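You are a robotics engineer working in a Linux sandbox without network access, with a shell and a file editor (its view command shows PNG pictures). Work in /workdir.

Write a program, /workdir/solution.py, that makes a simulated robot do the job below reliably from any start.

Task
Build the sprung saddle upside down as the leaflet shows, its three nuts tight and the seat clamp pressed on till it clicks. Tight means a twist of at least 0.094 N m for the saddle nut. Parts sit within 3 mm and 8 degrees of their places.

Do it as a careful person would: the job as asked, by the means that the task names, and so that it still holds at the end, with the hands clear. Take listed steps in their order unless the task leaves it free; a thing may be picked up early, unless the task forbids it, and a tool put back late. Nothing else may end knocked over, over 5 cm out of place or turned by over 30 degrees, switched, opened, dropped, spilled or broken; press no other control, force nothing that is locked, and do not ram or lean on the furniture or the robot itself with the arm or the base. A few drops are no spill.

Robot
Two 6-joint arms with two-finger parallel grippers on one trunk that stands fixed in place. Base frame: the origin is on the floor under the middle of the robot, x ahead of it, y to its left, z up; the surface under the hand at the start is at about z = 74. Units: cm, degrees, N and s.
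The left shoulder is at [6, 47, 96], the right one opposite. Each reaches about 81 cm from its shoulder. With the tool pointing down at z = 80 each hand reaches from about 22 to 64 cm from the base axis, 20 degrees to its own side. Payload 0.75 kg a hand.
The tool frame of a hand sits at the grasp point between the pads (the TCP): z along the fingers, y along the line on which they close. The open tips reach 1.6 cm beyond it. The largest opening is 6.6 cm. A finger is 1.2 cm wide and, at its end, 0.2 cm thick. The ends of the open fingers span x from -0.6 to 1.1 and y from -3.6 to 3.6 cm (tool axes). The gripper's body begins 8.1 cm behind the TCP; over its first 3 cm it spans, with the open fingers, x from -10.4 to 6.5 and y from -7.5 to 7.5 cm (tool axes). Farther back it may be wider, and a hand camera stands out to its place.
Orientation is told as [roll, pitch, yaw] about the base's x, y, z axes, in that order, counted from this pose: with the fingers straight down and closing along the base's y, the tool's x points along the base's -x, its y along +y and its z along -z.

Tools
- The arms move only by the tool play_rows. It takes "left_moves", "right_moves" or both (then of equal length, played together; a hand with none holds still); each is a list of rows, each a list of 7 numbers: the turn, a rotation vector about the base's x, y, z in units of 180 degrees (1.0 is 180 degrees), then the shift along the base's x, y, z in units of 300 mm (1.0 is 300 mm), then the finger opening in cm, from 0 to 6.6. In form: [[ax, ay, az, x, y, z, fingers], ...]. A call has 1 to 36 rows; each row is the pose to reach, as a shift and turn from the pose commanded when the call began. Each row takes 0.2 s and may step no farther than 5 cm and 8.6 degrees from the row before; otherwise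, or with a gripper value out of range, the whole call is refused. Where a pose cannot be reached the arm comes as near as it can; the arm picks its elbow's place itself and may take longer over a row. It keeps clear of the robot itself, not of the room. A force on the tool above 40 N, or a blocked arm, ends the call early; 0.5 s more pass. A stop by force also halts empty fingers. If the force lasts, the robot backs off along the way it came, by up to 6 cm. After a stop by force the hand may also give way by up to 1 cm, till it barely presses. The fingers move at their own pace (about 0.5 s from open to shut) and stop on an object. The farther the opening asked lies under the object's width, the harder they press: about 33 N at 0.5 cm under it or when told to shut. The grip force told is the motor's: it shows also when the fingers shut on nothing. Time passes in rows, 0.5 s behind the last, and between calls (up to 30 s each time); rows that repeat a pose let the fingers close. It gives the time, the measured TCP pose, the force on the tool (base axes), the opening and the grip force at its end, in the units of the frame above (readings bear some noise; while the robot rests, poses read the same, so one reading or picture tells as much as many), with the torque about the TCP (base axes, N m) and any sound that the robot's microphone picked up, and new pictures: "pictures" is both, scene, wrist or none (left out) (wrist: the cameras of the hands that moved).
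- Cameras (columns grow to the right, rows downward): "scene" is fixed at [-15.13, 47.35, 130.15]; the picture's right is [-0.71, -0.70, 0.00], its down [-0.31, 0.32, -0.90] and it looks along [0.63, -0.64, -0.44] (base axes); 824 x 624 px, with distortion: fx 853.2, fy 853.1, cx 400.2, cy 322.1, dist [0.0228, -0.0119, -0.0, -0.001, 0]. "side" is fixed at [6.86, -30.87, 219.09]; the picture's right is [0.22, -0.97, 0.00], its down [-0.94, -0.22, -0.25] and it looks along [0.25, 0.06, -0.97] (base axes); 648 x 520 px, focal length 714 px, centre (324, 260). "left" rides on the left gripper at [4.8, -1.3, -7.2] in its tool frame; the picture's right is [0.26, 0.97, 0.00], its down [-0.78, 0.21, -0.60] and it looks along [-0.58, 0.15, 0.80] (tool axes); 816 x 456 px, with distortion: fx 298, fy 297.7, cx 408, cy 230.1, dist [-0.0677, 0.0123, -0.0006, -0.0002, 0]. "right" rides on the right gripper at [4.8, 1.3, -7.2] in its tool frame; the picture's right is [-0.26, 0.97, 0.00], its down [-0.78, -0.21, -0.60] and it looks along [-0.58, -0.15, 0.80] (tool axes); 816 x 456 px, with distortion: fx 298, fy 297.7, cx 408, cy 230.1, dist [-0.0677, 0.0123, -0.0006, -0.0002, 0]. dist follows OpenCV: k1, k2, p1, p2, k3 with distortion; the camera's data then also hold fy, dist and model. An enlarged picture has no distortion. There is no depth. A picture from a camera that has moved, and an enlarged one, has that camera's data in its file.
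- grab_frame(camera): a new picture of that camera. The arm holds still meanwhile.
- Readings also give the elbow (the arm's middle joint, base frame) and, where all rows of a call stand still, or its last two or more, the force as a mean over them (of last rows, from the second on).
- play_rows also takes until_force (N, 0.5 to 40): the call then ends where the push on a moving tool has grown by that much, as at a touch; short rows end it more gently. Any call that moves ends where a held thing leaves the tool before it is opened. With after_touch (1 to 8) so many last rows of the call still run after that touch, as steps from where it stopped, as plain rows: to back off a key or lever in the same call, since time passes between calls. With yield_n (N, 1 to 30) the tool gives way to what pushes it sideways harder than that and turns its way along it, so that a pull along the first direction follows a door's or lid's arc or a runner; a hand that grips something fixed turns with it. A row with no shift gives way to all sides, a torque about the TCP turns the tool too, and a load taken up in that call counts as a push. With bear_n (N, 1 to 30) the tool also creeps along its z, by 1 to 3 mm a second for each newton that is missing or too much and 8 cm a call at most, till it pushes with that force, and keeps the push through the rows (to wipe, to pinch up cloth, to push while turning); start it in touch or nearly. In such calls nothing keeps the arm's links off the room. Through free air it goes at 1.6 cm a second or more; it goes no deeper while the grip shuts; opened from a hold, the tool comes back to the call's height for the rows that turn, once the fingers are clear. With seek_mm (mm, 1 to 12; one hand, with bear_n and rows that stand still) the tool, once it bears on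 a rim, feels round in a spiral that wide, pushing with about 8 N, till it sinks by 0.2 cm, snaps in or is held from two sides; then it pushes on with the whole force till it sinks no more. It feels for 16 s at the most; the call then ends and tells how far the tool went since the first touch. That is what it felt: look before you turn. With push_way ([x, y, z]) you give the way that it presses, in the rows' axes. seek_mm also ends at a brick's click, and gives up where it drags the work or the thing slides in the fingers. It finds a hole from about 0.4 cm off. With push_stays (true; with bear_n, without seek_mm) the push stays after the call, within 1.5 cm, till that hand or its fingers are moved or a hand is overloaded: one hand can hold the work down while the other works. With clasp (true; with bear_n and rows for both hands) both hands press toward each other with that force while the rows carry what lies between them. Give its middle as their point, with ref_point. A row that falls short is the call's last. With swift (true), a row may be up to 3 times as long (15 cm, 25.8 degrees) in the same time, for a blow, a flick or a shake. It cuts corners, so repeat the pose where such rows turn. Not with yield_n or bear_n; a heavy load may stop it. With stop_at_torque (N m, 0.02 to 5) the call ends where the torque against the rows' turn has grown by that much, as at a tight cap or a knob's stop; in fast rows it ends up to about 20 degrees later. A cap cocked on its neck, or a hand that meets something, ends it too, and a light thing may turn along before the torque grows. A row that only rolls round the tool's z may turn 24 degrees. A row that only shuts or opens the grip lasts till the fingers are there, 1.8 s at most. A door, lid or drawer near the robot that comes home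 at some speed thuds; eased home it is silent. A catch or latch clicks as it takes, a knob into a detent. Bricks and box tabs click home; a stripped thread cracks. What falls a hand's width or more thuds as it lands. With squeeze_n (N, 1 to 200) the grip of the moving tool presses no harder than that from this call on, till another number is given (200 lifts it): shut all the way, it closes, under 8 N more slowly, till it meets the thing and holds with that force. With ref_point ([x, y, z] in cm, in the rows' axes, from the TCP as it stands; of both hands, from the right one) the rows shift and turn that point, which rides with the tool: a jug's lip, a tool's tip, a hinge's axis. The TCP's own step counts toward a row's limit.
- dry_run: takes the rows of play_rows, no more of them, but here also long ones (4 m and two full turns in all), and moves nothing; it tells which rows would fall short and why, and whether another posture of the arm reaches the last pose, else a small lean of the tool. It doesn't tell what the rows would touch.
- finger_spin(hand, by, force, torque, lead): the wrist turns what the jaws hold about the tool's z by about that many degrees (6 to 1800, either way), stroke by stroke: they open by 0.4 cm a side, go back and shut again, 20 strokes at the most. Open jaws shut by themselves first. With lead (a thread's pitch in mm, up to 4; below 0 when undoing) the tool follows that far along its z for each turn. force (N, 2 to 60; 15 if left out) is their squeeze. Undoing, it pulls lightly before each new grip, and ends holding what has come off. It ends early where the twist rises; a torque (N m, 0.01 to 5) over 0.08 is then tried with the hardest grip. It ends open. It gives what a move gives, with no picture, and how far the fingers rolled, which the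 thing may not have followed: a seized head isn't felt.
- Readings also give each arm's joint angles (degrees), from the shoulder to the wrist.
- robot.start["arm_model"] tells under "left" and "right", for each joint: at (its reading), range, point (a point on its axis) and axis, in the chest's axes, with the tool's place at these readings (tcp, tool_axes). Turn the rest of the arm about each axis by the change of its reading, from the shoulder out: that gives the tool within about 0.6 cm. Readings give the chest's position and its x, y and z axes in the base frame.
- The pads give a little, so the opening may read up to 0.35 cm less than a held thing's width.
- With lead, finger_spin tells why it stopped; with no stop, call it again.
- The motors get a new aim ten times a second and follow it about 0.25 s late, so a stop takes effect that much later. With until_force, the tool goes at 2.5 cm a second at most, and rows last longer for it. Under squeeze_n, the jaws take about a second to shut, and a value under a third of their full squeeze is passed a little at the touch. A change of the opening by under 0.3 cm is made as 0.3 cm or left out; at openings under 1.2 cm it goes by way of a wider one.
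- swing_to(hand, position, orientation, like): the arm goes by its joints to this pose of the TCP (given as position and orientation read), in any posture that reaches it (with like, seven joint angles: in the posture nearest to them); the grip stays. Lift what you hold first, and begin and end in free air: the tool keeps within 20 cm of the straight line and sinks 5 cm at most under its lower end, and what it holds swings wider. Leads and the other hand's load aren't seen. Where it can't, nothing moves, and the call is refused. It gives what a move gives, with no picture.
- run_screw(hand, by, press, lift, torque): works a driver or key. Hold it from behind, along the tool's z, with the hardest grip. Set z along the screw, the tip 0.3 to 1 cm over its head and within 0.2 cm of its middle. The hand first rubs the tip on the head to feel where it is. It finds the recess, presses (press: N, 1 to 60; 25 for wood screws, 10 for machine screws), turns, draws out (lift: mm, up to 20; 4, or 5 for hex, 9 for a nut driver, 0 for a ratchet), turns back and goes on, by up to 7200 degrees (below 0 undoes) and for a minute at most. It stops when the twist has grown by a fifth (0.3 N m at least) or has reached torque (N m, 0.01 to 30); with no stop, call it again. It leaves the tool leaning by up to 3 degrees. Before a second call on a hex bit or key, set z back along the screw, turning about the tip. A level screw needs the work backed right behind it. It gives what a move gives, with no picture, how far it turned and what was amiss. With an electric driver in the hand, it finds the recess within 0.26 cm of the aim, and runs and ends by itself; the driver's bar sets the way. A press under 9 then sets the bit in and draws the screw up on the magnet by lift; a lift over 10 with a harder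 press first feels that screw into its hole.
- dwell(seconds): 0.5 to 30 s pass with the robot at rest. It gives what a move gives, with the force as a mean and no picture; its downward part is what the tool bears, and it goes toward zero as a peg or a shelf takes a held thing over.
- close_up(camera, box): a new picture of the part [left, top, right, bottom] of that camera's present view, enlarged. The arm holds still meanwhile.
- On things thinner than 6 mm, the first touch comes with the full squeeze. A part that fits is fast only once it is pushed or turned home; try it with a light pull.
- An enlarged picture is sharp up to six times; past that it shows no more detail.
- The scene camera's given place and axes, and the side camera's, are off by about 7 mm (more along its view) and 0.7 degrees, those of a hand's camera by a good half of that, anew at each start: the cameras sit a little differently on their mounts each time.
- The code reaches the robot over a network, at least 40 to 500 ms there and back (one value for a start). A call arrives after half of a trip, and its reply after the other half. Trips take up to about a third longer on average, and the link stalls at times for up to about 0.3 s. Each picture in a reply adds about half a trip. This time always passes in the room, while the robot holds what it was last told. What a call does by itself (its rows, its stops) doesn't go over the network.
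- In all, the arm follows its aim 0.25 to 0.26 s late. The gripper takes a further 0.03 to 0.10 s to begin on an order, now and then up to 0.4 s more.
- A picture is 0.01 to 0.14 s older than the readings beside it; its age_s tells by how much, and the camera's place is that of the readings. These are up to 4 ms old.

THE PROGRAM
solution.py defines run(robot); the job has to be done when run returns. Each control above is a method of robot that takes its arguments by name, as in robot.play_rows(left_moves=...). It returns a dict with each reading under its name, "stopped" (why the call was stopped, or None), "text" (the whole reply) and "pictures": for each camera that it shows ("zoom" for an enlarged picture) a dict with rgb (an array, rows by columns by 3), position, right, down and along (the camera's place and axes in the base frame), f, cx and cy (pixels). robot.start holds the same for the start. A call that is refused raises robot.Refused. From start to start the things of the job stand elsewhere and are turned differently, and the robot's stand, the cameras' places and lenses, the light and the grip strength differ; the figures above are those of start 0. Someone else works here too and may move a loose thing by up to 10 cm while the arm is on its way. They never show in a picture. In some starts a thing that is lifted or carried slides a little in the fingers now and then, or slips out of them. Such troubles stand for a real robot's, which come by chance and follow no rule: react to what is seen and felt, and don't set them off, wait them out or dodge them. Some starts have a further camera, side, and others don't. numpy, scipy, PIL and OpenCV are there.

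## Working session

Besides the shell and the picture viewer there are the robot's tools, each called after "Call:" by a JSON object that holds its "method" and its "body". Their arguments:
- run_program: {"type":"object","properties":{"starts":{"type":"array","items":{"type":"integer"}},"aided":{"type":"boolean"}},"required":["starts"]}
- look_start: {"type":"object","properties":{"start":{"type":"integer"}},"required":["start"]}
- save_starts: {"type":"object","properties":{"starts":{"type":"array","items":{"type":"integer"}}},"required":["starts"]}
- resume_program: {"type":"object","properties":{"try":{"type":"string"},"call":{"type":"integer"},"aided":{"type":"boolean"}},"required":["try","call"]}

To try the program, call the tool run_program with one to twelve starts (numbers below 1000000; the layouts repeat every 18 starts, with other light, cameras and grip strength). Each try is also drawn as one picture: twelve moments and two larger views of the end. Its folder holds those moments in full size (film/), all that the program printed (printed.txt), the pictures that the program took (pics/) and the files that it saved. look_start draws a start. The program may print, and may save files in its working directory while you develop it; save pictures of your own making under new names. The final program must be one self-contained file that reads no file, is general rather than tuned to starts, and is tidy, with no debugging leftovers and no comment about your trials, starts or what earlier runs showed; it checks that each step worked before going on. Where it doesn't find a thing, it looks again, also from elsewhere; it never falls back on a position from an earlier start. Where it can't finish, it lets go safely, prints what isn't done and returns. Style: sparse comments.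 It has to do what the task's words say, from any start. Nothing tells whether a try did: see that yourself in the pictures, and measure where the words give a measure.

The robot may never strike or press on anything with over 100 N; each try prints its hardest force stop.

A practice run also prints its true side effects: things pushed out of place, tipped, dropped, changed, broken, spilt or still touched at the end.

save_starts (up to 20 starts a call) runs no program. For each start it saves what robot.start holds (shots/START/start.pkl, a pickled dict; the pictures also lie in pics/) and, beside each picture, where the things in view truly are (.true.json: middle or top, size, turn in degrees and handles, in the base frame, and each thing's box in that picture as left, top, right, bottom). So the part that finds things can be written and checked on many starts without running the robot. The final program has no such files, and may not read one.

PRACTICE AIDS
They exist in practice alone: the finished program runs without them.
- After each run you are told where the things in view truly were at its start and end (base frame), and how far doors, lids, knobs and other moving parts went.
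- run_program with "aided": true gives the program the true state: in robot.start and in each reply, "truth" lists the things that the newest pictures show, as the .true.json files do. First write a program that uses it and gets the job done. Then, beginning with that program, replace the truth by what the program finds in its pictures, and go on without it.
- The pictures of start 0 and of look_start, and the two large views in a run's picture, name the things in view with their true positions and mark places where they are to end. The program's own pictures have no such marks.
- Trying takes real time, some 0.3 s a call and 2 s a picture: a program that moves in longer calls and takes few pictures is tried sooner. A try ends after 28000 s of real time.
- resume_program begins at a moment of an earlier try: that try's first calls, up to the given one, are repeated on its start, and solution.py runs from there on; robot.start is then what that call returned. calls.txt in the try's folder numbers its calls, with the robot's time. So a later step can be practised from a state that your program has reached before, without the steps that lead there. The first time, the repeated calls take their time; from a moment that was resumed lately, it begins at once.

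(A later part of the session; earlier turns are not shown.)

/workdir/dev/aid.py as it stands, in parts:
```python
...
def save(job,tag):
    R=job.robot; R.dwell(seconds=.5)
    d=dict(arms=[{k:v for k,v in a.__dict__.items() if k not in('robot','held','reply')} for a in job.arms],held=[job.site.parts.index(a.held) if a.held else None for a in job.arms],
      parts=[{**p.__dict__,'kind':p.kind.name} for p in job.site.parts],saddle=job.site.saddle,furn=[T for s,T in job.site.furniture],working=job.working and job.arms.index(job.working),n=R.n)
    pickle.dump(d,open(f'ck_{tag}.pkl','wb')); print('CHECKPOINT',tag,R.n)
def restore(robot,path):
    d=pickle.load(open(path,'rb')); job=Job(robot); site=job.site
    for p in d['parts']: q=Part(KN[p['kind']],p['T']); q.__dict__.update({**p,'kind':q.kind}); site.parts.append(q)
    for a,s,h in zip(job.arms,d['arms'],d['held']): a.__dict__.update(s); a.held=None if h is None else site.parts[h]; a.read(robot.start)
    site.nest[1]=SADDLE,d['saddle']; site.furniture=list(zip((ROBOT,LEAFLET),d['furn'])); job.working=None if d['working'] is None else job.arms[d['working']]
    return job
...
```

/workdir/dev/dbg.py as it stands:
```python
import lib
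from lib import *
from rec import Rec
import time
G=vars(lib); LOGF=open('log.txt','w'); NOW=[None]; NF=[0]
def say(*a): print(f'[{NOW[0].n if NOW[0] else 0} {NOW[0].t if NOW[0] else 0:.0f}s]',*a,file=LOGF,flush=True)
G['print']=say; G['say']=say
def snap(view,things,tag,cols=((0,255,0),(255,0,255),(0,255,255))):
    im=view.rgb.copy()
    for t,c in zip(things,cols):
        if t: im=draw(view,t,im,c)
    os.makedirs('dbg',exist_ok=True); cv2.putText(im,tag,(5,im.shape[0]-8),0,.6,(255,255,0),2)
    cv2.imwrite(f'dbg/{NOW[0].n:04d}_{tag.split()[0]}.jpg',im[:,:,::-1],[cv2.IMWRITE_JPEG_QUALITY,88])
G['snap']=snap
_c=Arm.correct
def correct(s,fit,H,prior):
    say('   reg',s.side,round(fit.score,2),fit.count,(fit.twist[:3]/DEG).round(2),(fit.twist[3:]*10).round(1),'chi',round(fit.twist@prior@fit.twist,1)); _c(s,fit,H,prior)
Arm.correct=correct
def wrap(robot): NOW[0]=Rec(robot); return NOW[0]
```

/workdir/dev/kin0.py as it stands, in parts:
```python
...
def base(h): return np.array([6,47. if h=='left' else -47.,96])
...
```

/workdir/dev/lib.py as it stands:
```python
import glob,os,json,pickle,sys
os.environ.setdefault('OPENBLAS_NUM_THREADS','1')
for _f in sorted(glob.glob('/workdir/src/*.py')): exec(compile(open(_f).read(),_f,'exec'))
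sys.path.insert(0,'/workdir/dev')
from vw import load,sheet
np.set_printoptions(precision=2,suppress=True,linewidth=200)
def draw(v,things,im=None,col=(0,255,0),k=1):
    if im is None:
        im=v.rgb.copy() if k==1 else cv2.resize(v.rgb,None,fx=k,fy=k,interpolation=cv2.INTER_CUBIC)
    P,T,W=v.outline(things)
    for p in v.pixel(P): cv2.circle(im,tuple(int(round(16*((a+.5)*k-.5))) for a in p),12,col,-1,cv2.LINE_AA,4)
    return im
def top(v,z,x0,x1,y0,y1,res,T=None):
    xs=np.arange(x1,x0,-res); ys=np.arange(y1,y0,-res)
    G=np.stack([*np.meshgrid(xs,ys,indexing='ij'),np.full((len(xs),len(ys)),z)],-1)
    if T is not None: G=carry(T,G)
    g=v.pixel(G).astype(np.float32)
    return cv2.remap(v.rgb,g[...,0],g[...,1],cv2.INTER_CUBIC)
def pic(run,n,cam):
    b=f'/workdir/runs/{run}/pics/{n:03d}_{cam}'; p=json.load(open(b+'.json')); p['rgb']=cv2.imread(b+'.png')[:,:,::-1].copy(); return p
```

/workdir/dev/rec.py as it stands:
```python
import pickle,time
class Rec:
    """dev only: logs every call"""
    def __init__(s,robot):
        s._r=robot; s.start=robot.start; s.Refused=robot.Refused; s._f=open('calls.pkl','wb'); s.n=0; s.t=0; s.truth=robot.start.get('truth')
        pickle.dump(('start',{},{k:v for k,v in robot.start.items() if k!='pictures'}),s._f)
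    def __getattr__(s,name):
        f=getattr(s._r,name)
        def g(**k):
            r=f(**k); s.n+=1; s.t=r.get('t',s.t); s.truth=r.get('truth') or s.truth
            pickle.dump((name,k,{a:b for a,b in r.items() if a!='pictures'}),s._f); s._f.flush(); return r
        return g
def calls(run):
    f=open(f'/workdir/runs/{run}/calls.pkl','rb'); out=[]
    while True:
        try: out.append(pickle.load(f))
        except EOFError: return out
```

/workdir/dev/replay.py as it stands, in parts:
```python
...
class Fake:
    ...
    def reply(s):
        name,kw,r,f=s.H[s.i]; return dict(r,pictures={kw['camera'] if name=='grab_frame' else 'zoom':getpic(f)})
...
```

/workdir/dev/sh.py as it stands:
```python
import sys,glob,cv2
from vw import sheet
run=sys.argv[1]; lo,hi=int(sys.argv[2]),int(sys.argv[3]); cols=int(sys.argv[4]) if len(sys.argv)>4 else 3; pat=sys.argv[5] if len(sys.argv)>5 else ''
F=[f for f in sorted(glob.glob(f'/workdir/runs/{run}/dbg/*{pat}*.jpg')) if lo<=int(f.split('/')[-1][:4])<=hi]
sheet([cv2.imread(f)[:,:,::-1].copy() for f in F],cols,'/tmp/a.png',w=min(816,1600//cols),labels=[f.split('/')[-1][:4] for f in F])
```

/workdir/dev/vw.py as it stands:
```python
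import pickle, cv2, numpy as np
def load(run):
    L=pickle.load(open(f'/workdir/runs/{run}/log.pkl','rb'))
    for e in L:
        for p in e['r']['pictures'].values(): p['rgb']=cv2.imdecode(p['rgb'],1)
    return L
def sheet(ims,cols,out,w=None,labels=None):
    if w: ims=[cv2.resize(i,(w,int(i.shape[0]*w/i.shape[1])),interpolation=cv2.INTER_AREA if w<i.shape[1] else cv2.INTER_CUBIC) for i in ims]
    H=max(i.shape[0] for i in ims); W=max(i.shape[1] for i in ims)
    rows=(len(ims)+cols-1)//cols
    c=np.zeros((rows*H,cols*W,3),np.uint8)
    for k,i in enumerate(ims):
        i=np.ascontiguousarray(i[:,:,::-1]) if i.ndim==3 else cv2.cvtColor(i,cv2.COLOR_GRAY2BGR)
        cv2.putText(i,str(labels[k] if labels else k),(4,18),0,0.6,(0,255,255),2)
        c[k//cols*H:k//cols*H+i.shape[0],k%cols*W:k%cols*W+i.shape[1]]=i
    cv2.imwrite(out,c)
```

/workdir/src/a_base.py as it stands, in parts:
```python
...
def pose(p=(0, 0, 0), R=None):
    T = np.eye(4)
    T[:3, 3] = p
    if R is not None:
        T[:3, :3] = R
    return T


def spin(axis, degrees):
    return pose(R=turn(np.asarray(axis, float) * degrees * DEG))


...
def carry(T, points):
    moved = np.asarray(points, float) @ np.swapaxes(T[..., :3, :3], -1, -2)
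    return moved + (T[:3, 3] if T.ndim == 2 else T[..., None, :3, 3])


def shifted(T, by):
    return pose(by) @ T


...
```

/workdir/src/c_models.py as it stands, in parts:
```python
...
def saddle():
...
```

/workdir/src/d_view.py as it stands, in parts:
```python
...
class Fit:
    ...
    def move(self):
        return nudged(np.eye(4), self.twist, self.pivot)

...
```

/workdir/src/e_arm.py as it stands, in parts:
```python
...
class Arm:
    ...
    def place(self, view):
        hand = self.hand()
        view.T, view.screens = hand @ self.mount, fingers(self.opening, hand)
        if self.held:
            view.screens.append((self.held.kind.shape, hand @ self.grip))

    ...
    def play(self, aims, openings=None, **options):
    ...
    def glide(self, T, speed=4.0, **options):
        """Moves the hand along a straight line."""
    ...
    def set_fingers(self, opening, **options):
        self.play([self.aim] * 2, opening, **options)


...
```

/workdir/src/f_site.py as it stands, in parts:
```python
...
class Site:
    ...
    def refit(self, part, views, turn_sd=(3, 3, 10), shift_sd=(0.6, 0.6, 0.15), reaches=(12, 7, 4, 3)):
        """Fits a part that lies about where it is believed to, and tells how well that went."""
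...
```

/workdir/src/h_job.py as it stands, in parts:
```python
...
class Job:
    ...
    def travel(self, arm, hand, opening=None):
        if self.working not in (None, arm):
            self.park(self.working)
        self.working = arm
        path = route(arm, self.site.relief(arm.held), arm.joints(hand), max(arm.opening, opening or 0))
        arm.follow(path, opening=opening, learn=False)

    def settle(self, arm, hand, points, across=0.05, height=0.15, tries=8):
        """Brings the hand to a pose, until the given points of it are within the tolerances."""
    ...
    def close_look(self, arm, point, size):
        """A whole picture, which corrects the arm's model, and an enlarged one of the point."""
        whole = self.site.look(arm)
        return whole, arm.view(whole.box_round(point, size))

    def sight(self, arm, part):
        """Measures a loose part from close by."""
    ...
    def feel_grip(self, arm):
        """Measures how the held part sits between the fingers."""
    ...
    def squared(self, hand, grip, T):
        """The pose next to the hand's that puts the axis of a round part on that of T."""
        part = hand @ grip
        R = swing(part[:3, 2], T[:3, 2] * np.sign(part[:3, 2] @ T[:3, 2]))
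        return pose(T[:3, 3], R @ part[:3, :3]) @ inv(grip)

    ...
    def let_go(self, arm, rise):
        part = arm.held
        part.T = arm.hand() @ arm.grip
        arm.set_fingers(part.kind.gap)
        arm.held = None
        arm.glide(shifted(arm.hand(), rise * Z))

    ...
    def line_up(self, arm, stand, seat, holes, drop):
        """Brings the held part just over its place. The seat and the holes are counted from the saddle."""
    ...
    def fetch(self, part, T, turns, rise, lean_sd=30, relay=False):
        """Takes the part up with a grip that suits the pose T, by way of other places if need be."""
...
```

```bash
cd /workdir; grep -v '^\S* \S*        \[' runs/014_start0/log.txt | grep -v ' reg ' | cut -c1-260; grep '        \[' runs/014_start0/log.txt | sed -n '1p;$p' | cut -c1-400; python dev/sh.py 014_start0 0 99 4
```

```text
[0 0s] start axis [ 0.38 -0.28 13.45] q6 23.31 23.42 1.24 13.3 [-3.8, -1.6, -1.1] [0.04, -0.14, -0.02] None 
[1 468s] down axis [1.14 0.39 7.18] q6 23.31 23.41 1.24 13.0 [-2.2, -0.3, 3.0] [0.02, -0.13, 0.01] None 
[4 471s] slow axis [1.74 0.43 7.27] q6 59.32 60.0 1.24 13.9 [0.3, -0.3, -1.3] [0.13, -0.07, 0.03] None 
[5 473s] fast axis [ 2.2  -1.08  7.21] q6 149.33 150.0 1.24 13.3 [1.3, 0.9, -2.3] [-0.04, 0.23, 0.04] None 
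[8 475s] open axis [ 1.07 -0.13  6.58] q6 149.93 150.0 2.24 0.0 [1.4, 0.7, -0.8] [-0.01, -0.03, -0.01] None 
[11 480s] back axis [ 0.33 -1.3   6.68] q6 -149.81 -149.97 2.24 0.0 [-2.7, -2.7, -0.3] [0.01, -0.06, -0.03] None 
[12 482s] fix axis [0.26 0.18 6.57] q6 -149.64 -149.57 2.24 0.0 [0.1, 0.1, -1.2] [-0.01, -0.01, 0.0] None 
[13 483s] shut axis [ 0.44 -0.22  6.68] q6 -149.66 -149.57 1.24 17.7 [-1.7, -1.0, 0.4] [0.05, -0.13, -0.01] None 
[14 487s] turn axis [ 0.83 -0.83  6.05] q6 149.23 150.03 1.24 17.8 [-2.5, -1.8, -0.2] [0.06, -0.05, -0.02] None 
[15 488s] open axis [ 0.84 -0.42  6.07] q6 149.88 150.03 2.23 0.1 [1.9, 0.7, 0.6] [-0.13, 0.14, 0.04] None 
[18 493s] back axis [ 0.43 -0.65  6.33] q6 -149.58 -150.08 2.23 0.1 [-0.1, -0.4, -1.3] [0.05, -0.05, 0.02] None 
[19 495s] fix axis [ 0.42 -0.17  3.71] q6 -149.38 -149.41 2.23 0.0 [-2.0, -0.2, -2.1] [0.08, -0.14, 0.03] None 
[20 496s] shut axis [ 0.02 -0.37  3.8 ] q6 -149.55 -149.41 1.24 18.1 [4.1, 1.7, 0.4] [-0.12, 0.15, -0.02] None 
[21 500s] turn axis [ 0.21 -0.65  2.98] q6 149.02 149.92 1.24 17.2 [0.7, 0.7, 0.1] [-0.01, 0.1, 0.03] None 
[22 501s] open axis [ 0.12 -0.33  3.  ] q6 149.71 149.92 2.23 0.0 [0.8, 0.7, -0.9] [-0.05, 0.09, 0.01] None 
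[25 506s] back axis [0.36 0.02 4.48] q6 -149.77 -150.19 2.23 0.1 [2.5, 1.2, 0.5] [-0.03, 0.13, 0.01] None 
[26 508s] fix axis [0.37 0.02 4.39] q6 -149.77 -149.69 2.23 0.0 [-1.7, -0.5, -0.9] [0.09, -0.13, 0.0] None 
[27 509s] shut axis [ 0.45 -0.28  4.4 ] q6 -149.79 -149.69 1.24 17.7 [-2.4, -1.1, -0.3] [0.1, -0.11, 0.04] None 
[28 513s] turn axis [0.96 0.28 3.5 ] q6 148.8 149.81 1.24 17.4 [-1.0, -1.1, 0.4] [0.03, -0.03, 0.03] None 
[29 514s] open axis [0.95 0.28 3.6 ] q6 149.39 149.81 2.23 0.0 [-2.1, -1.2, -0.7] [0.05, -0.15, 0.04] None 
[32 519s] back axis [ 0.22 -0.03  4.25] q6 -149.97 -150.56 2.23 0.0 [-3.0, -1.5, -1.7] [0.07, -0.15, 0.01] None 
[33 521s] fix axis [ 0.64 -0.28  2.06] q6 -150.0 -149.88 2.23 0.0 [-1.2, -1.7, -1.0] [0.09, -0.11, 0.03] None 
[34 522s] shut axis [ 0.35 -0.27  2.24] q6 -149.98 -149.88 1.24 18.3 [-4.6, -1.8, 0.2] [0.08, -0.21, 0.03] None 
[35 526s] turn axis [ 0.57 -0.08  1.45] q6 148.71 149.44 1.24 18.3 [-1.7, -0.5, -1.1] [0.07, -0.17, 0.04] None 
[36 527s] open axis [ 0.12 -0.38  1.63] q6 149.2 149.44 2.23 0.1 [-3.8, -0.5, -1.4] [0.05, -0.19, 0.04] None 
[39 532s] back axis [ 0.18 -0.69  2.9 ] q6 -150.11 -150.73 2.23 0.0 [1.5, 0.7, -1.5] [-0.03, 0.06, 0.02] None 
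[40 533s] fix axis [-0.45 -0.03  0.79] q6 -149.98 -149.96 2.23 0.0 [-3.9, -1.0, -2.1] [0.07, -0.17, -0.05] None 
[41 535s] shut axis [-0.46 -0.22  1.09] q6 -150.08 -149.96 1.24 17.6 [-3.6, -1.4, 0.2] [0.06, -0.22, 0.03] None 
[42 539s] turn axis [ 0.33 -0.05  0.71] q6 148.43 149.27 1.24 17.7 [-6.2, -1.1, -0.6] [0.07, -0.18, 0.01] None 
[43 540s] open axis [ 0.54 -0.65  0.3 ] q6 148.7 149.27 2.23 0.1 [3.1, 1.8, 0.2] [-0.07, 0.14, -0.05] None 
[46 545s] back axis [ 0.05 -0.64  0.98] q6 -150.7 -151.28 2.23 0.0 [-1.4, -0.2, -0.3] [0.01, 0.07, 0.02] None 
[47 547s] fix axis [-0.13  0.28  0.87] q6 -150.39 -150.57 2.23 0.0 [-3.7, -0.7, -1.4] [0.08, -0.16, -0.01] None 
[48 549s] shut axis [-0.05 -0.13  1.05] q6 -150.36 -150.57 1.24 17.3 [-1.4, -1.7, 0.2] [0.07, -0.18, -0.01] None 
[49 552s] turn axis [ 0.83 -0.16  0.17] q6 147.8 148.72 1.24 17.2 [-2.2, 0.0, 0.4] [0.05, -0.2, 0.01] None 
[50 554s] open axis [ 0.27 -0.37  0.34] q6 148.34 148.72 2.23 0.1 [-3.5, -1.8, -2.7] [0.08, -0.14, 0.04] None 
[53 558s] back axis [ 0.13 -0.36  1.04] q6 -151.18 -151.61 2.23 0.0 [1.0, 0.8, -0.8] [-0.03, 0.06, 0.01] None 
[54 560s] fix axis [ 0.35 -0.58  1.03] q6 -151.28 -151.11 2.23 0.1 [1.3, 1.1, 0.0] [-0.02, 0.07, -0.01] None 
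[55 562s] shut axis [ 0.24 -0.35  1.24] q6 -151.28 -151.11 1.24 18.1 [-3.7, 0.0, 0.1] [0.0, -0.13, 0.02] None 
[56 565s] turn axis [0.13 2.03 0.27] q6 104.32 104.37 1.24 18.3 [3.9, 2.9, 4.0] [-0.06, 0.16, -0.04] stopped in row 14 (right hand): the torque grew by the amount asked; the commanded pose is now the measured one stopped in row 14 (right hand): the torque grew
[57 566s] CHECKPOINT seated 57
[60 569s] hard axis [-0.02  1.75  0.24] q6 103.86 104.37 1.2 32.9 [-6.7, -2.8, 0.0] [0.12, -0.24, -0.02] None 
[61 570s] step axis [-0.01  1.65  0.14] q6 105.52 107.37 1.2 33.1 [0.7, 0.5, -0.5] [-0.11, 0.14, 0.21] None 
[62 571s] step axis [-0.01  1.76  0.17] q6 108.34 110.37 1.21 33.6 [0.7, 0.6, -0.5] [-0.06, 0.09, 0.24] None 
[63 572s] step axis [-0.02  1.84  0.18] q6 111.33 113.37 1.21 32.7 [0.0, 0.8, 0.6] [-0.1, 0.1, 0.19] None 
[64 573s] step axis [0.   1.93 0.19] q6 114.44 116.37 1.22 33.1 [2.1, 2.0, 1.3] [-0.05, 0.23, 0.17] None 
[65 574s] step axis [-0.22  1.91  0.19] q6 117.39 119.37 1.24 33.5 [1.0, 1.3, 0.3] [-0.09, 0.08, 0.22] None 
[66 575s] step axis [-0.23  2.01  0.21] q6 120.61 122.37 1.24 33.1 [0.4, 1.7, 0.0] [-0.09, 0.09, 0.19] None 
[67 576s] step axis [0.53 3.41 0.48] q6 124.11 125.37 1.08 25.5 [11.1, 9.8, 2.7] [0.13, -0.01, -0.08] None 
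[68 578s] step axis [0.68 4.82 0.21] q6 125.11 125.16 0.0 10.7 [5.1, 1.3, 1.3] [-0.06, 0.14, 0.0] stopped in row 1 (right hand): the held thing left the tool; the commanded pose is now the measured one stopped in row 1 (right hand): the held thing left the too
[69 579s] step axis [0.68 4.81 0.12] q6 127.31 128.16 0.0 10.9 [4.5, 1.7, 0.9] [-0.09, 0.18, 0.03] None 
[70 580s] step axis [0.44 4.79 0.32] q6 130.41 131.16 0.0 11.2 [-3.9, -0.6, -2.3] [0.08, -0.21, 0.05] None 
[71 581s] step axis [0.31 4.87 0.31] q6 133.27 134.16 0.0 10.0 [4.3, 2.3, 1.5] [-0.08, 0.15, 0.02] None 
[72 582s] step axis [0.42 4.95 0.23] q6 136.05 137.16 0.0 11.3 [4.3, 2.1, 1.4] [-0.16, 0.16, 0.01] None 
[73 583s] step axis [0.51 5.14 0.25] q6 139.34 140.16 0.0 10.8 [2.9, 2.3, 0.6] [-0.12, 0.14, 0.02] None 
[74 584s] step axis [0.39 5.12 0.45] q6 142.45 143.16 0.0 11.9 [-1.8, -0.4, -2.3] [0.07, -0.19, 0.02] None 
[79 586s] cpu 1.941638976
[0 0s]        [{'name': 'saddle nut', 'centre': [51.7, -26.9, 86.6], 'size': [1.3, 1.5, 0.6], 'yaw': -149.0, 'tilt': 0, 'foot_top_z': [86.3, 87.0]}]
[74 584s]        [{'name': 'saddle nut', 'centre': [51.7, -27.4, 85.3], 'size': [1.3, 1.5, 0.6], 'yaw': -174.0, 'tilt': 0, 'foot_top_z': [85.0, 85.6]}]
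```

View /tmp/a.png

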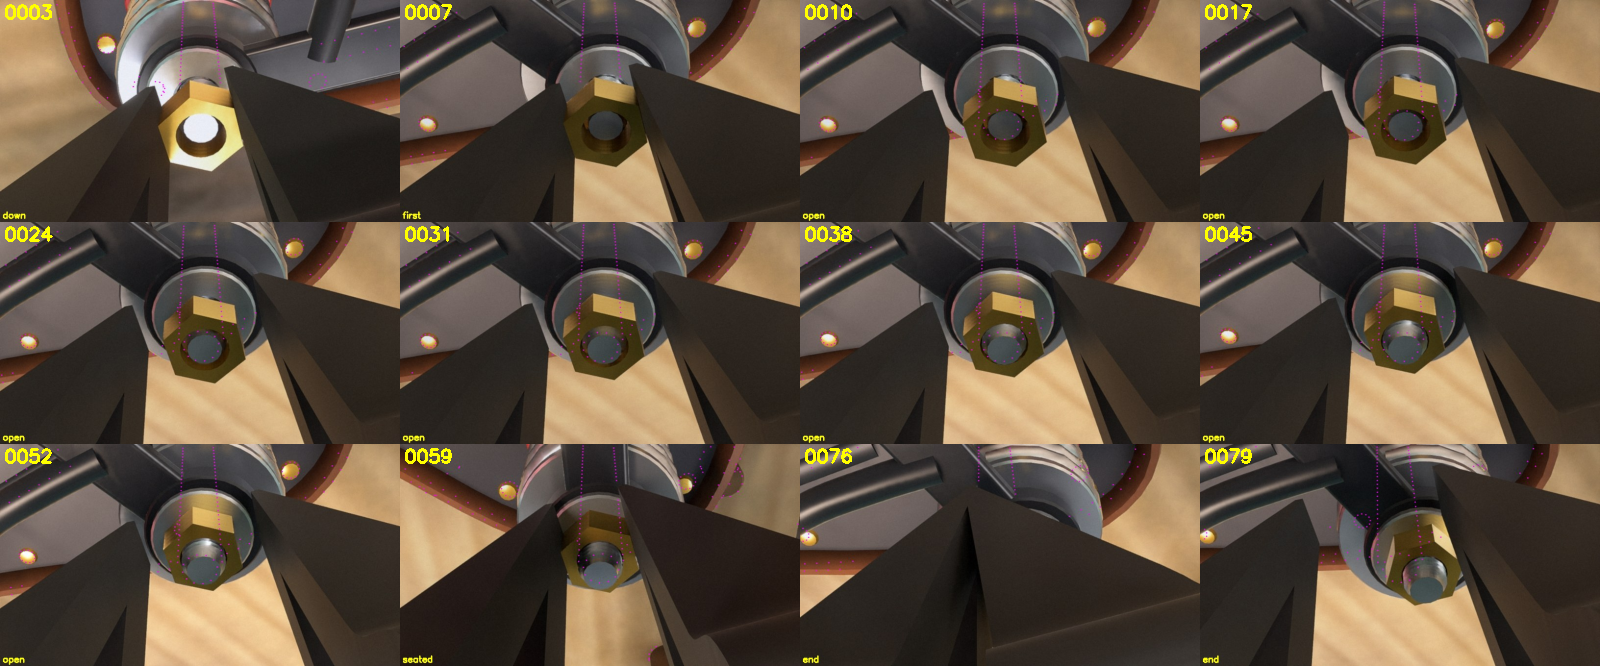

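```bash
cd /workdir; python - <<'E'
import sys; sys.path.insert(0,'dev')
from rec import calls
C=calls('014_start0')
for i,(n,k,r) in enumerate(C):
    T=[t for t in r.get('truth') or [] if 'nut' in t['name'] and t['centre'][2]>80]
    if T and (i>50 or n=='close_up'): print(i,n,T[0]['centre'],T[0]['yaw'],r.get('right_joint angles',[0])[-1],[ (t['centre'],t['yaw']) for t in r['truth'] if t['name']=='saddle top'])
E
cat runs/014_start0/printed.txt | tail; ls runs/014_start0
```

```text
3 close_up [51.8, -26.9, 86.1] -149.0 0 [([44.1, -21.1, 80.5], -89.0)]
7 close_up [51.8, -26.9, 86.0] 84.0 0 [([44.2, -21.1, 80.5], -89.0)]
10 close_up [51.8, -26.9, 86.0] 84.0 0 [([44.2, -21.1, 80.5], -89.0)]
17 close_up [51.7, -26.8, 85.9] 145.0 0 [([44.1, -21.1, 80.5], -90.0)]
24 close_up [51.7, -26.8, 85.8] -155.0 0 [([44.1, -21.1, 80.5], -90.0)]
31 close_up [51.7, -26.8, 85.7] -95.0 0 [([44.1, -21.1, 80.5], -90.0)]
38 close_up [51.7, -26.8, 85.6] -34.0 0 [([44.1, -21.1, 80.5], -90.0)]
45 close_up [51.7, -26.8, 85.5] 25.0 0 [([44.1, -21.1, 80.5], -90.0)]
51 grab_frame [51.7, -26.8, 85.4] 86.0 0 [([44.1, -21.1, 80.5], -89.0)]
52 close_up [51.7, -26.8, 85.4] 86.0 0 [([44.1, -21.1, 80.5], -89.0)]
53 play_rows [51.7, -26.8, 85.4] 86.0 -151.2 [([44.1, -21.1, 80.5], -89.0)]
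54 play_rows [51.7, -26.8, 85.4] 86.0 -151.3 [([44.1, -21.1, 80.5], -89.0)]
55 play_rows [51.7, -26.8, 85.4] 86.0 -151.3 [([44.1, -21.1, 80.5], -90.0)]
56 play_rows [51.7, -26.9, 85.3] -169.0 104.3 [([44.1, -21.1, 80.5], -90.0)]
57 dwell [51.7, -26.9, 85.3] -169.0 103.9 [([44.1, -21.1, 80.5], -90.0)]
58 grab_frame [51.7, -26.9, 85.3] -169.0 0 [([44.1, -21.1, 80.5], -90.0)]
59 close_up [51.7, -26.9, 85.3] -169.0 0 [([44.1, -21.1, 80.5], -90.0)]
60 play_rows [51.7, -26.9, 85.3] -169.0 103.8 [([44.1, -21.1, 80.5], -90.0)]
61 play_rows [51.7, -26.9, 85.3] -169.0 105.5 [([44.1, -21.1, 80.5], -90.0)]
62 play_rows [51.7, -26.9, 85.3] -170.0 108.3 [([44.1, -21.1, 80.5], -90.0)]
63 play_rows [51.7, -26.9, 85.3] -170.0 111.3 [([44.1, -21.1, 80.5], -90.0)]
64 play_rows [51.6, -26.9, 85.3] -171.0 114.4 [([44.1, -21.1, 80.5], -90.0)]
65 play_rows [51.6, -27.0, 85.3] -172.0 117.4 [([44.1, -21.1, 80.5], -91.0)]
66 play_rows [51.6, -27.0, 85.3] -172.0 120.6 [([44.1, -21.1, 80.5], -91.0)]
67 play_rows [51.5, -27.1, 85.3] -173.0 124.1 [([44.1, -21.2, 80.5], -91.0)]
68 play_rows [51.7, -27.4, 85.3] -174.0 125.1 [([44.4, -21.3, 80.5], -93.0)]
69 play_rows [51.7, -27.4, 85.3] -174.0 127.3 [([44.4, -21.3, 80.5], -93.0)]
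70 play_rows [51.7, -27.4, 85.3] -174.0 130.4 [([44.4, -21.3, 80.5], -93.0)]
71 play_rows [51.7, -27.4, 85.3] -174.0 133.2 [([44.4, -21.3, 80.5], -93.0)]
72 play_rows [51.7, -27.4, 85.3] -174.0 136.0 [([44.4, -21.3, 80.5], -93.0)]
73 play_rows [51.7, -27.4, 85.3] -174.0 139.3 [([44.4, -21.3, 80.5], -93.0)]
74 play_rows [51.7, -27.4, 85.3] -174.0 142.4 [([44.4, -21.3, 80.5], -93.0)]
75 grab_frame [51.7, -27.4, 85.3] -174.0 0 [([44.4, -21.3, 80.5], -93.0)]
76 close_up [51.7, -27.4, 85.3] -174.0 0 [([44.4, -21.3, 80.5], -93.0)]
77 play_rows [51.7, -27.4, 85.3] -174.0 142.5 [([44.4, -21.3, 80.5], -93.0)]
78 grab_frame [51.7, -27.4, 85.3] -174.0 0 [([44.4, -21.3, 80.5], -93.0)]
79 close_up [51.7, -27.4, 85.3] -174.0 0 [([44.4, -21.3, 80.5], -93.0)]
calls.pkl
calls.txt
ck_seated.pkl
dbg
film
film.png
log.txt
pics
printed.txt
solution.py
```

```bash
cd /workdir; cat > solution.py <<'E'
import sys,traceback; sys.path.insert(0,'/workdir/dev')
from dbg import *
import aid; from aid import *
aid.print=say
PLAN=[(20,60,6),(20,120,5),(10,300,2),(20,120,8)]
def run(robot):
    robot=wrap(robot); job=restore(robot,'/workdir/runs/013_start0/ck_nut.pkl'); site=job.site; arm=job.right; part=arm.held
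    try:
        S=carry(site.saddle,STUDS['right']); seat=pose((*S[:2],85.32))
        def tn():
            t=[t for t in robot.truth if 'nut' in t['name'] and t['centre'][2]>80]; return t[0] if t else None
        def tell(tag): 
            r=arm.reply; H=arm.hand(); t=tn()
            say(tag,((carry(H,[0,0,1.6])-part.place)*10).round(1),'q6',round(arm.q[5]/DEG,1),round(arm.aim[5]/DEG,1),arm.opening,r['right_ft_force'],r['right_wrist_torque'][2],(r['stopped'] or '')[:50],t and (t['centre'],t['yaw'],t['tilt']))
        def pic(tag):
            whole,close=job.close_look(arm,part.place,4)
            fit=site.refit(part,[close],(1,1,10),(.1,.1,.2),(14,8,5,3)); part.T=fit.move@part.T; say('   nut',round(fit.score,2),part.place,np.arctan2(part.T[1,0],part.T[0,0])/DEG%60)
            snap(close,[[part.thing]],tag)
        def roll(to,step=23,**k):
            a=arm.aim.copy(); b=a.copy(); b[5]=to*DEG; n=int(abs(b[5]-a[5])/DEG/step)+1
            try: arm.play(list(np.linspace(a,b,n+1)[1:]),**k)
            except Trouble: pass
        hand=job.squared(arm.hand(),arm.grip,seat); tell('start')
        arm.glide(shifted(hand,0.8*Z),2.5,learn=False); tell('down'); job.let_go(arm,1.5); part.fitted=True; pic('loose'); tell('loose')
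        to=arm.base[:3,3]-S; head=np.arctan2(to[1],to[0])/DEG+180
        for lean,span,n in PLAN:
            say('LEAN',lean,span)
            def H(phi,up=0):
                z=max(part.place[2]-0.25,85.12+0.7*np.sin(lean*DEG))+up
                return pose((*part.place[:2],z))@spin(Z,head)@spin(Y,-lean)@spin(Z,-phi)@pose(R=DOWN)@pose((-0.05,0,-TIP))
            def first():
                yaw=np.arctan2(part.T[1,0],part.T[0,0])/DEG; phi=head-yaw
                return (phi+span/2+20)%60-20-span/2
            arm.glide(shifted(arm.hand(),1*Z)); job.travel(arm,H(first(),1.2),2.4); pic('near'); phi=first()
            for k in range(n):
                if k==0 or norm(carry(arm.hand(),[0.05,0,TIP])-carry(H(phi),[0.05,0,TIP]))>0.1: job.settle(arm,H(phi),[0,0,TIP],0.07,0.08,4)
                q6=arm.aim[5]/DEG; arm.set_fingers(0,squeeze_n=12); tell('shut')
                roll(q6+span/2-phi,stop_at_torque=0.12); tell('turn'); stopped=arm.reply['stopped']
                part.T=pose(part.place-Z*0.125*(span/2-phi)/360,part.T[:3,:3])@spin(Z,phi-span/2)
                arm.set_fingers(2.4); roll(q6-span/2-phi); phi=-span/2
                if k%2 or stopped: pic('open'); phi=first()
    except Exception: say(traceback.format_exc())
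    say('cpu',time.process_time())
E
```

```text
(no output)
```

Call:
{"method": "resume_program", "body": {"try": "013_start0", "call": 297, "aided": true}}

```text
start 0: the program ran to its end; ended at 741 s after 168 calls; force stops 0; side effects: none; picture: runs/015_start0/film.png
truly, at the start (base frame, cm): spring cushion middle [56.8, 17.6, 74.4], turned 20.0 degrees; coil spring middle [37.9, 12.9, 76.5], turned 81.0 degrees; saddle washer middle [41.0, 7.0, 75.8], turned -90.0 degrees; spring cushion middle [46.1, -0.2, 75.3], turned 178.0 degrees; coil spring middle [53.6, -2.2, 77.4], turned -112.0 degrees; saddle washer middle [41.0, 1.5, 75.8], turned -90.0 degrees; nose spacer middle [29.6, 1.1, 76.4], turned 64.0 degrees; rail frame middle [43.1, -55.3, 75.2], turned -15.0 degrees; saddle nut middle [34.0, 7.0, 76.0], turned -90.0 degrees; saddle nut middle [34.0, 1.5, 76.0], turned -90.0 degrees; saddle nut middle [34.0, -4.0, 76.0], turned -90.0 degrees; seat clamp middle [38.4, -37.5, 76.3], turned 100.0 degrees; saddle top middle [44.1, -21.0, 80.5], turned -90.0 degrees; saddle board middle [44.5, -22.0, 76.4], turned -90.0 degrees
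truly, at the end (base frame, cm): spring cushion middle [51.8, -14.5, 78.9], turned -27.0 degrees; coil spring middle [51.8, -14.6, 81.8], turned 20.0 degrees; saddle washer middle [41.0, 7.0, 75.8], turned -90.0 degrees; spring cushion middle [52.6, -26.1, 78.9], turned -173.0 degrees; coil spring middle [52.6, -26.1, 81.8], turned -101.0 degrees; saddle washer middle [52.6, -26.1, 84.9], turned -107.0 degrees; nose spacer middle [36.2, -21.4, 80.0], turned 79.0 degrees; rail frame middle [44.2, -20.9, 83.2], turned -86.0 degrees; saddle nut middle [34.0, 7.0, 76.0], turned -90.0 degrees; saddle nut middle [34.0, 1.5, 76.0], turned -90.0 degrees; saddle nut middle [52.6, -26.1, 85.3], turned -149.0 degrees; seat clamp middle [38.5, -37.5, 76.4], turned 100.0 degrees; saddle top middle [44.6, -20.8, 80.5], turned -86.0 degrees; saddle board middle [44.6, -22.0, 76.4], turned -90.0 degrees; saddle leaflet middle [75.2, -13.7, 87.3], turned -82.0 degrees
```

```bash
cd /workdir; grep -v ' reg ' runs/015_start0/log.txt | cut -c1-200; python dev/sh.py 015_start0 0 999 4
```

```text
[0 0s] start [ 0.3 -0.1 -5.7] q6 23.3 23.4 1.24 [-3.8, -1.6, -1.1] -0.02  ([51.7, -26.9, 86.6], -149.0, 0)
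[1 468s] down [  0.9   0.4 -11.7] q6 23.3 23.4 1.24 [-2.1, -0.2, 0.1] 0.03  ([51.7, -26.9, 86.1], -149.0, 0)
[5 471s]    nut 0.74 [ 7.23 -4.79 86.17] 0.5846354318992866
[5 471s] loose [ 1.5  0.7 12.9] q6 23.3 23.4 2.54 [2.3, 1.1, 0.1] 0.04  ([51.7, -26.9, 86.1], -149.0, 0)
[5 471s] LEAN 20 60
[9 478s]    nut 0.85 [ 7.21 -4.87 86.11] 0.20117926417199783
[11 483s] shut [ 0.3 -0.2 -2.3] q6 -36.6 -36.5 1.32 [0.8, -0.2, 0.4] -0.01  ([51.7, -26.9, 86.1], -150.0, 0)
[12 484s] turn [ 0.1  1.5 -2.1] q6 29.0 30.1 1.3 [1.2, 0.8, -0.2] 0.0  ([51.7, -26.9, 86.0], 147.0, 0)
[15 489s] shut [ 0.  -0.5 -1.8] q6 -30.0 -29.9 1.31 [1.5, -0.3, -0.4] 0.04  ([51.7, -26.9, 86.0], 147.0, 0)
[16 491s] turn [ 0.3  1.6 -1.3] q6 29.4 30.1 1.3 [-3.0, -0.5, -0.7] 0.02  ([51.7, -26.9, 86.0], 87.0, 0)
[20 494s]    nut 0.85 [ 7.17 -4.89 86.07] 56.26569983057277
[24 502s] shut [ 0.8  0.3 -2.7] q6 -32.6 -32.5 1.32 [0.3, 0.4, -0.4] 0.02  ([51.7, -26.9, 86.0], 86.0, 0)
[25 504s] turn [ 1.   2.  -2.2] q6 29.3 30.1 1.3 [0.2, 1.0, -0.5] 0.04  ([51.7, -26.9, 86.0], 27.0, 0)
[28 509s] shut [ 0.1  0.2 -2.2] q6 -30.2 -29.9 1.31 [-1.1, -1.6, -0.2] 0.02  ([51.7, -26.9, 86.0], 24.0, 0)
[29 510s] turn [ 0.7  1.8 -1.8] q6 29.3 30.1 1.3 [0.8, 0.8, 0.4] 0.06  ([51.7, -26.9, 86.0], -33.0, 0)
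[33 513s]    nut 0.85 [ 7.13 -4.88 86.04] 55.79873532271411
[34 516s] shut [ 1.4  1.  -1.4] q6 -30.1 -29.9 1.31 [0.2, 0.2, -0.3] 0.01  ([51.7, -26.9, 86.0], -34.0, 0)
[35 518s] turn [ 1.9  1.7 -1.1] q6 31.1 32.2 1.3 [1.7, 1.6, -0.8] 0.03  ([51.7, -26.9, 85.9], -96.0, 0)
[40 526s] shut [ 0.3  0.2 -2.2] q6 -29.9 -29.9 1.31 [0.4, -0.2, 0.5] 0.0  ([51.7, -26.9, 85.9], -97.0, 0)
[41 528s] turn [ 0.7  1.9 -1.8] q6 29.6 30.1 1.3 [0.5, 0.1, 0.2] 0.06  ([51.7, -26.9, 85.9], -154.0, 0)
[45 531s]    nut 0.87 [ 7.1  -4.86 85.98] 55.45799720585384
[45 531s] LEAN 20 120
[49 535s]    nut 0.86 [ 7.11 -4.88 85.99] 55.490811710058026
[52 542s] shut [ 0.8  0.2 -2.5] q6 -31.8 -31.9 1.32 [3.0, 1.9, 0.3] -0.03  ([51.6, -26.9, 85.9], -155.0, 0)
[53 544s] turn [ 1.3  2.  -2. ] q6 59.4 59.9 1.34 [0.2, 1.5, 0.9] -0.03  ([51.6, -26.9, 85.9], 117.0, 0)
[56 549s] shut [ 0.1 -0.3 -2. ] q6 -59.8 -60.1 1.34 [1.4, 0.0, -0.4] -0.01  ([51.5, -26.9, 85.9], 115.0, 0)
[57 551s] turn [ 1.1  1.4 -1.3] q6 59.2 59.9 1.33 [2.2, 1.1, 0.1] -0.01  ([51.5, -26.9, 85.9], -4.0, 0)
[61 554s]    nut 0.76 [ 7.   -4.95 85.89] 25.472777216359432
[63 559s] shut [ 0.6  0.6 -2.5] q6 -61.8 -61.4 1.34 [2.3, 0.8, 0.3] 0.04  ([51.5, -26.9, 85.9], -5.0, 0)
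[64 561s] turn [ 1.8  2.  -1.9] q6 59.9 60.4 1.33 [1.8, 1.3, 0.0] 0.0  ([51.5, -26.9, 85.8], -124.0, 0)
[67 567s] shut [ 0.1  0.8 -1.6] q6 -59.6 -59.6 1.36 [4.0, 1.3, -0.6] 0.02  ([51.5, -26.9, 85.8], -125.0, 0)
[68 569s] turn [ 1.5  1.7 -0.9] q6 59.9 60.4 1.33 [1.6, 0.4, 0.5] 0.02  ([51.5, -26.9, 85.8], 116.0, 0)
[72 573s]    nut 0.75 [ 6.93 -4.97 85.81] 25.40843372174041
[74 578s] shut [ 1.  -0.4 -2.5] q6 -61.5 -61.3 1.34 [3.8, 0.3, -0.8] -0.01  ([51.5, -26.9, 85.8], 112.0, 0)
[75 580s] turn [ 1.7  2.4 -2.2] q6 60.2 60.4 1.34 [4.1, 2.7, -0.5] 0.01  ([51.5, -26.9, 85.7], -3.0, 0)
[77 584s] LEAN 10 300
[81 590s]    nut 0.76 [ 6.95 -5.03 85.81] 26.462593893303193
[86 599s] shut [ 0.   1.6 -1.4] q6 -122.4 -122.1 1.3 [3.2, 1.8, 0.6] -0.02  ([51.5, -26.9, 85.7], -3.0, 0)
[87 603s] turn [ 1.8  1.  -1.2] q6 150.4 150.7 1.25 [-0.8, -0.2, -0.7] 0.02  ([51.5, -26.9, 85.6], 84.0, 0)
[94 617s] shut [-1.1  1.1 -3.8] q6 -149.7 -149.4 1.3 [1.4, 1.1, 0.1] 0.0  ([51.5, -27.0, 85.6], 84.0, 0)
[95 620s] turn [ 0.9 -0.4 -3. ] q6 149.6 150.6 1.28 [1.7, 1.3, 1.0] 0.0  ([51.4, -27.0, 85.5], 145.0, 0)
[99 626s]    nut 0.62 [ 6.94 -5.04 85.55] 54.082218683221484
[99 626s] LEAN 20 120
[103 634s]    nut 0.81 [ 6.88 -4.98 85.64] 53.940682360867086
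[106 640s] shut [ 0.4 -0.3 -2.5] q6 -29.7 -29.9 1.31 [1.3, 0.4, 0.1] -0.03  ([51.4, -27.0, 85.5], 143.0, 0)
[107 643s] turn [ 0.5  1.9 -2.1] q6 59.7 60.4 1.34 [1.5, 2.1, -0.8] 0.04  ([51.4, -27.0, 85.5], 57.0, 0)
[112 652s] shut [ 0.6 -0.5 -2. ] q6 -59.8 -60.0 1.34 [0.8, -0.4, -0.2] -0.02  ([51.4, -27.0, 85.5], 54.0, 0)
[113 654s] turn [ 1.3  1.  -1.4] q6 59.4 60.0 1.33 [1.7, 0.8, 1.1] -0.03  ([51.4, -27.0, 85.5], -64.0, 0)
[117 657s]    nut 0.63 [ 6.88 -5.04 85.5 ] 25.71273070965387
[122 667s] shut [ 0.7  0.5 -0.6] q6 -62.2 -61.7 1.34 [2.0, 0.5, -0.5] -0.03  ([51.4, -27.0, 85.5], -65.0, 0)
[123 669s] turn [ 1.3  1.8 -0.2] q6 59.5 60.3 1.33 [-1.1, -1.2, 0.1] 0.04  ([51.4, -27.0, 85.4], 174.0, 0)
[128 678s] shut [ 0.3  0.3 -0.2] q6 -59.9 -59.9 1.33 [1.2, 0.3, 0.0] -0.01  ([51.4, -27.0, 85.4], 174.0, 0)
[129 680s] turn [1.3 1.5 0.6] q6 59.9 60.1 1.31 [0.4, 0.0, -0.5] 0.01  ([51.4, -27.0, 85.4], 55.0, 0)
[133 684s]    nut 0.58 [ 6.84 -5.04 85.43] 24.864008043068026
[136 690s] shut [0.6 0.3 0.1] q6 -61.1 -60.9 1.33 [1.0, -0.2, 0.2] -0.02  ([51.4, -27.0, 85.4], 55.0, 0)
[137 693s] turn [1.4 1.8 0.7] q6 60.4 60.3 1.3 [0.9, 1.4, 0.6] 0.01  ([51.4, -27.0, 85.3], -67.0, 0)
[143 703s] shut [0.7 0.4 0.2] q6 -59.6 -59.5 1.32 [2.1, 0.1, 0.0] 0.01  ([51.4, -27.0, 85.3], -68.0, 0)
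[144 706s] turn [1.7 0.5 1.8] q6 60.2 60.5 1.24 [-0.5, 0.0, 2.6] 0.0  ([51.4, -27.0, 85.3], -155.0, 0)
[148 709s]    nut 0.07 [ 6.85 -5.03 85.36] 29.414301997395327
[153 719s] shut [0.5 0.7 1. ] q6 -65.7 -65.5 1.4 [-1.5, -1.1, 1.7] 0.03  ([51.4, -27.0, 85.3], -155.0, 0)
[154 720s] turn [-0.3  1.9  1.3] q6 47.1 47.2 0.0 [0.3, -0.4, -0.6] -0.03 stopped in row 6 (right hand): the held thing left ([52.1, -26.7, 85.3], -152.0, 0)
[158 724s]    nut 0.11 [ 6.84 -5.02 85.34] 23.132589758898604
[163 734s] shut [ 0.3  0.6 -0.5] q6 -59.3 -59.4 0.0 [0.6, -0.3, -0.3] 0.0  ([52.4, -26.2, 85.3], -150.0, 0)
[164 736s] turn [-1.   1.3 -0.4] q6 59.1 60.1 0.0 [-3.6, -1.4, -1.9] 0.01  ([52.4, -26.2, 85.3], -150.0, 0)
[168 740s]    nut 0.04 [ 6.82 -5.01 85.32] 20.333541113234485
[168 740s] cpu 2.792386414
```

View /tmp/a.png

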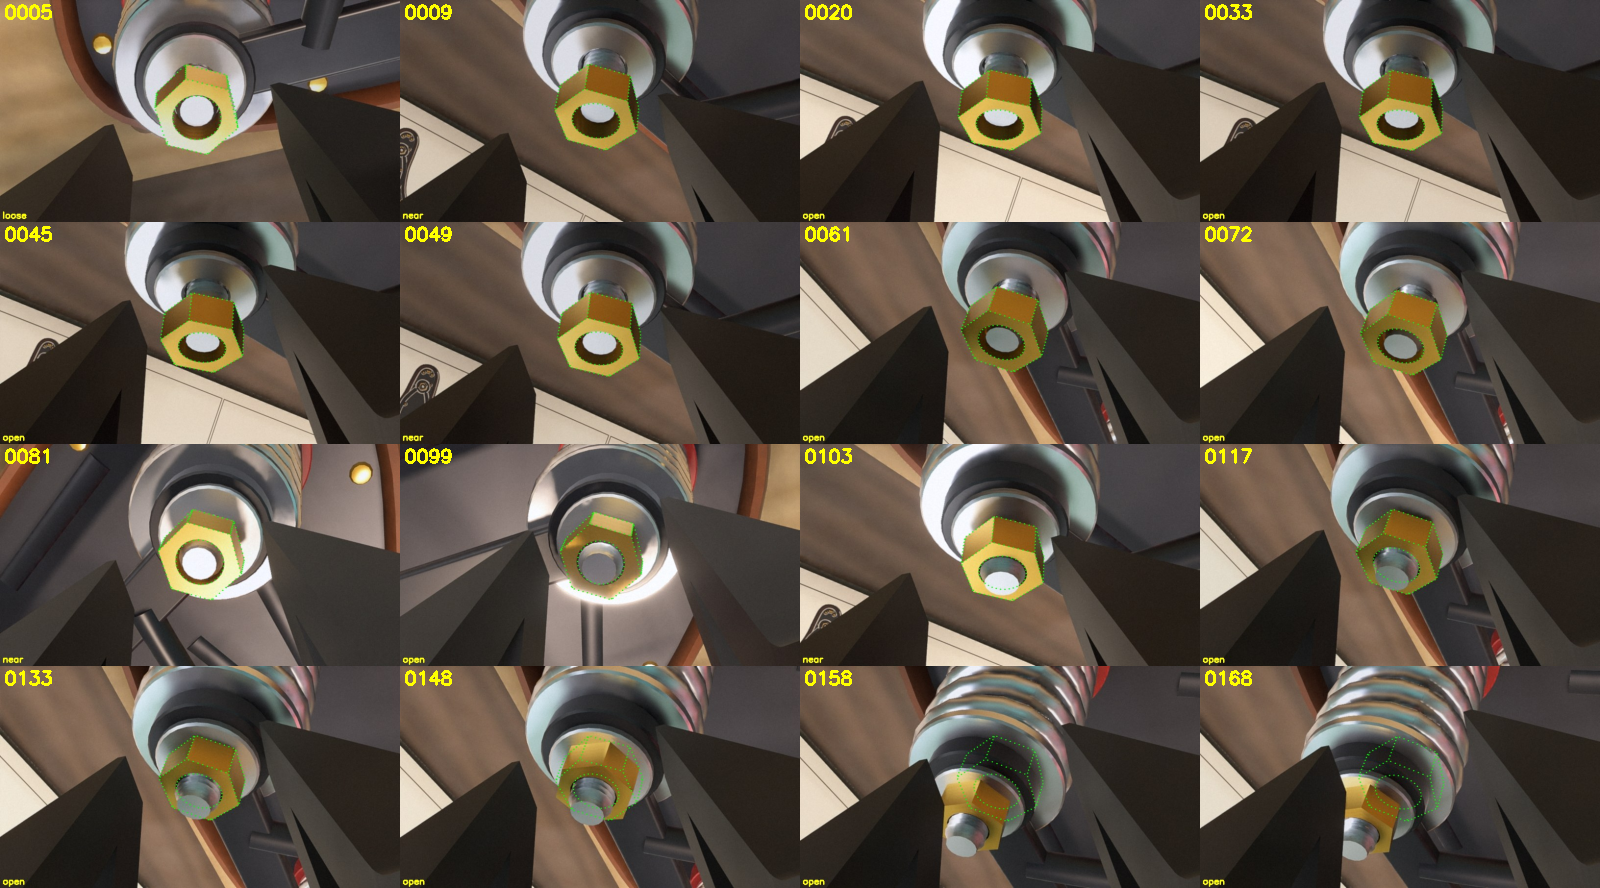

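```bash
cd /workdir; cat > solution.py <<'E'
import sys,traceback; sys.path.insert(0,'/workdir/dev')
from dbg import *
import aid; from aid import *
aid.print=say
def run(robot):
    robot=wrap(robot); job=restore(robot,'/workdir/runs/012_start0/ck_w1.pkl'); site=job.site
    try:
        part=[p for p in site.parts if p.kind is CLAMP][0]
        seat=pose((-0.19,1,85.68)); holes=carry(seat,[[0,2.7,-1.72],[0,-2.7,-1.72]]); drop=1.0
        arm,stand=job.fetch(part,site.saddle@seat,CLAMP.turns,2,lean_sd=10)
        hand,points=job.line_up(arm,stand,seat,holes,drop)
        save(job,'clamp')
        def tell(tag): 
            r=arm.reply; t=[t for t in robot.truth if 'clamp' in t['name']]; t=t and t[0]
            say(tag,((carry(arm.hand(),points)-carry(hand,points)).ravel()*10).round(1),arm.opening,r[arm.side+'_ft_force'],r.get(arm.side+'_mean force'),r['text'].split('chest axes')[1].partition('\n')[2].split('truth')[0][:200],t and (t['centre'],t['yaw'],t['tilt']),[k for k in r if not k.startswith(('left','right','chest'))])
        for h in (0.5,0.2,0.0):
            arm.glide(shifted(hand,h*Z),2.5,learn=False); tell('down')
        job.feel_grip(arm)
        for n in (5,10,15,20,25,30):
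            arm.play([arm.aim]*8,bear_n=n); tell(f'bear {n}')
            if 'click' in arm.reply['text']: break
        job.feel_grip(arm); job.let_go(arm,3); tell('off'); job.sight(arm,part)
    except Exception: say(traceback.format_exc())
    say('cpu',time.process_time())
E
```

```text
(no output)
```

Call:
{"method": "resume_program", "body": {"try": "012_start0", "call": 279, "aided": true}}

```text
start 0: the program ran to its end; ended at 527 s after 55 calls; force stops 0; side effects: none; picture: runs/016_start0/film.png
truly, at the start (base frame, cm): spring cushion middle [56.8, 17.6, 74.4], turned 20.0 degrees; coil spring middle [37.9, 12.9, 76.5], turned 81.0 degrees; saddle washer middle [41.0, 7.0, 75.8], turned -90.0 degrees; spring cushion middle [46.1, -0.2, 75.3], turned 178.0 degrees; coil spring middle [53.6, -2.2, 77.4], turned -112.0 degrees; saddle washer middle [41.0, 1.5, 75.8], turned -90.0 degrees; nose spacer middle [29.6, 1.1, 76.4], turned 64.0 degrees; rail frame middle [43.1, -55.3, 75.2], turned -15.0 degrees; saddle nut middle [34.0, 7.0, 76.0], turned -90.0 degrees; saddle nut middle [34.0, 1.5, 76.0], turned -90.0 degrees; saddle nut middle [34.0, -4.0, 76.0], turned -90.0 degrees; seat clamp middle [38.4, -37.5, 76.3], turned 100.0 degrees; saddle top middle [44.1, -21.0, 80.5], turned -90.0 degrees; saddle board middle [44.5, -22.0, 76.4], turned -90.0 degrees
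truly, at the end (base frame, cm): spring cushion middle [52.0, -15.1, 78.9], turned -31.0 degrees; coil spring middle [52.0, -15.1, 81.8], turned 16.0 degrees; saddle washer middle [41.1, 7.0, 75.8], turned -90.0 degrees; spring cushion middle [52.1, -26.7, 78.9], turned -176.0 degrees; coil spring middle [52.1, -26.7, 81.8], turned -105.0 degrees; nose spacer middle [36.1, -21.0, 80.0], turned 75.0 degrees; rail frame middle [44.1, -20.9, 83.2], turned -90.0 degrees; saddle nut middle [34.1, 7.0, 76.0], turned -90.0 degrees; saddle nut middle [34.1, 1.5, 76.0], turned -90.0 degrees; saddle nut middle [34.1, -4.0, 76.0], turned -90.0 degrees; seat clamp middle [44.7, -20.9, 85.8], turned -90.0 degrees; saddle top middle [44.5, -20.9, 80.5], turned -90.0 degrees; saddle board middle [44.6, -22.0, 76.4], turned -90.0 degrees; saddle leaflet middle [75.2, -13.7, 87.3], turned -82.0 degrees
```

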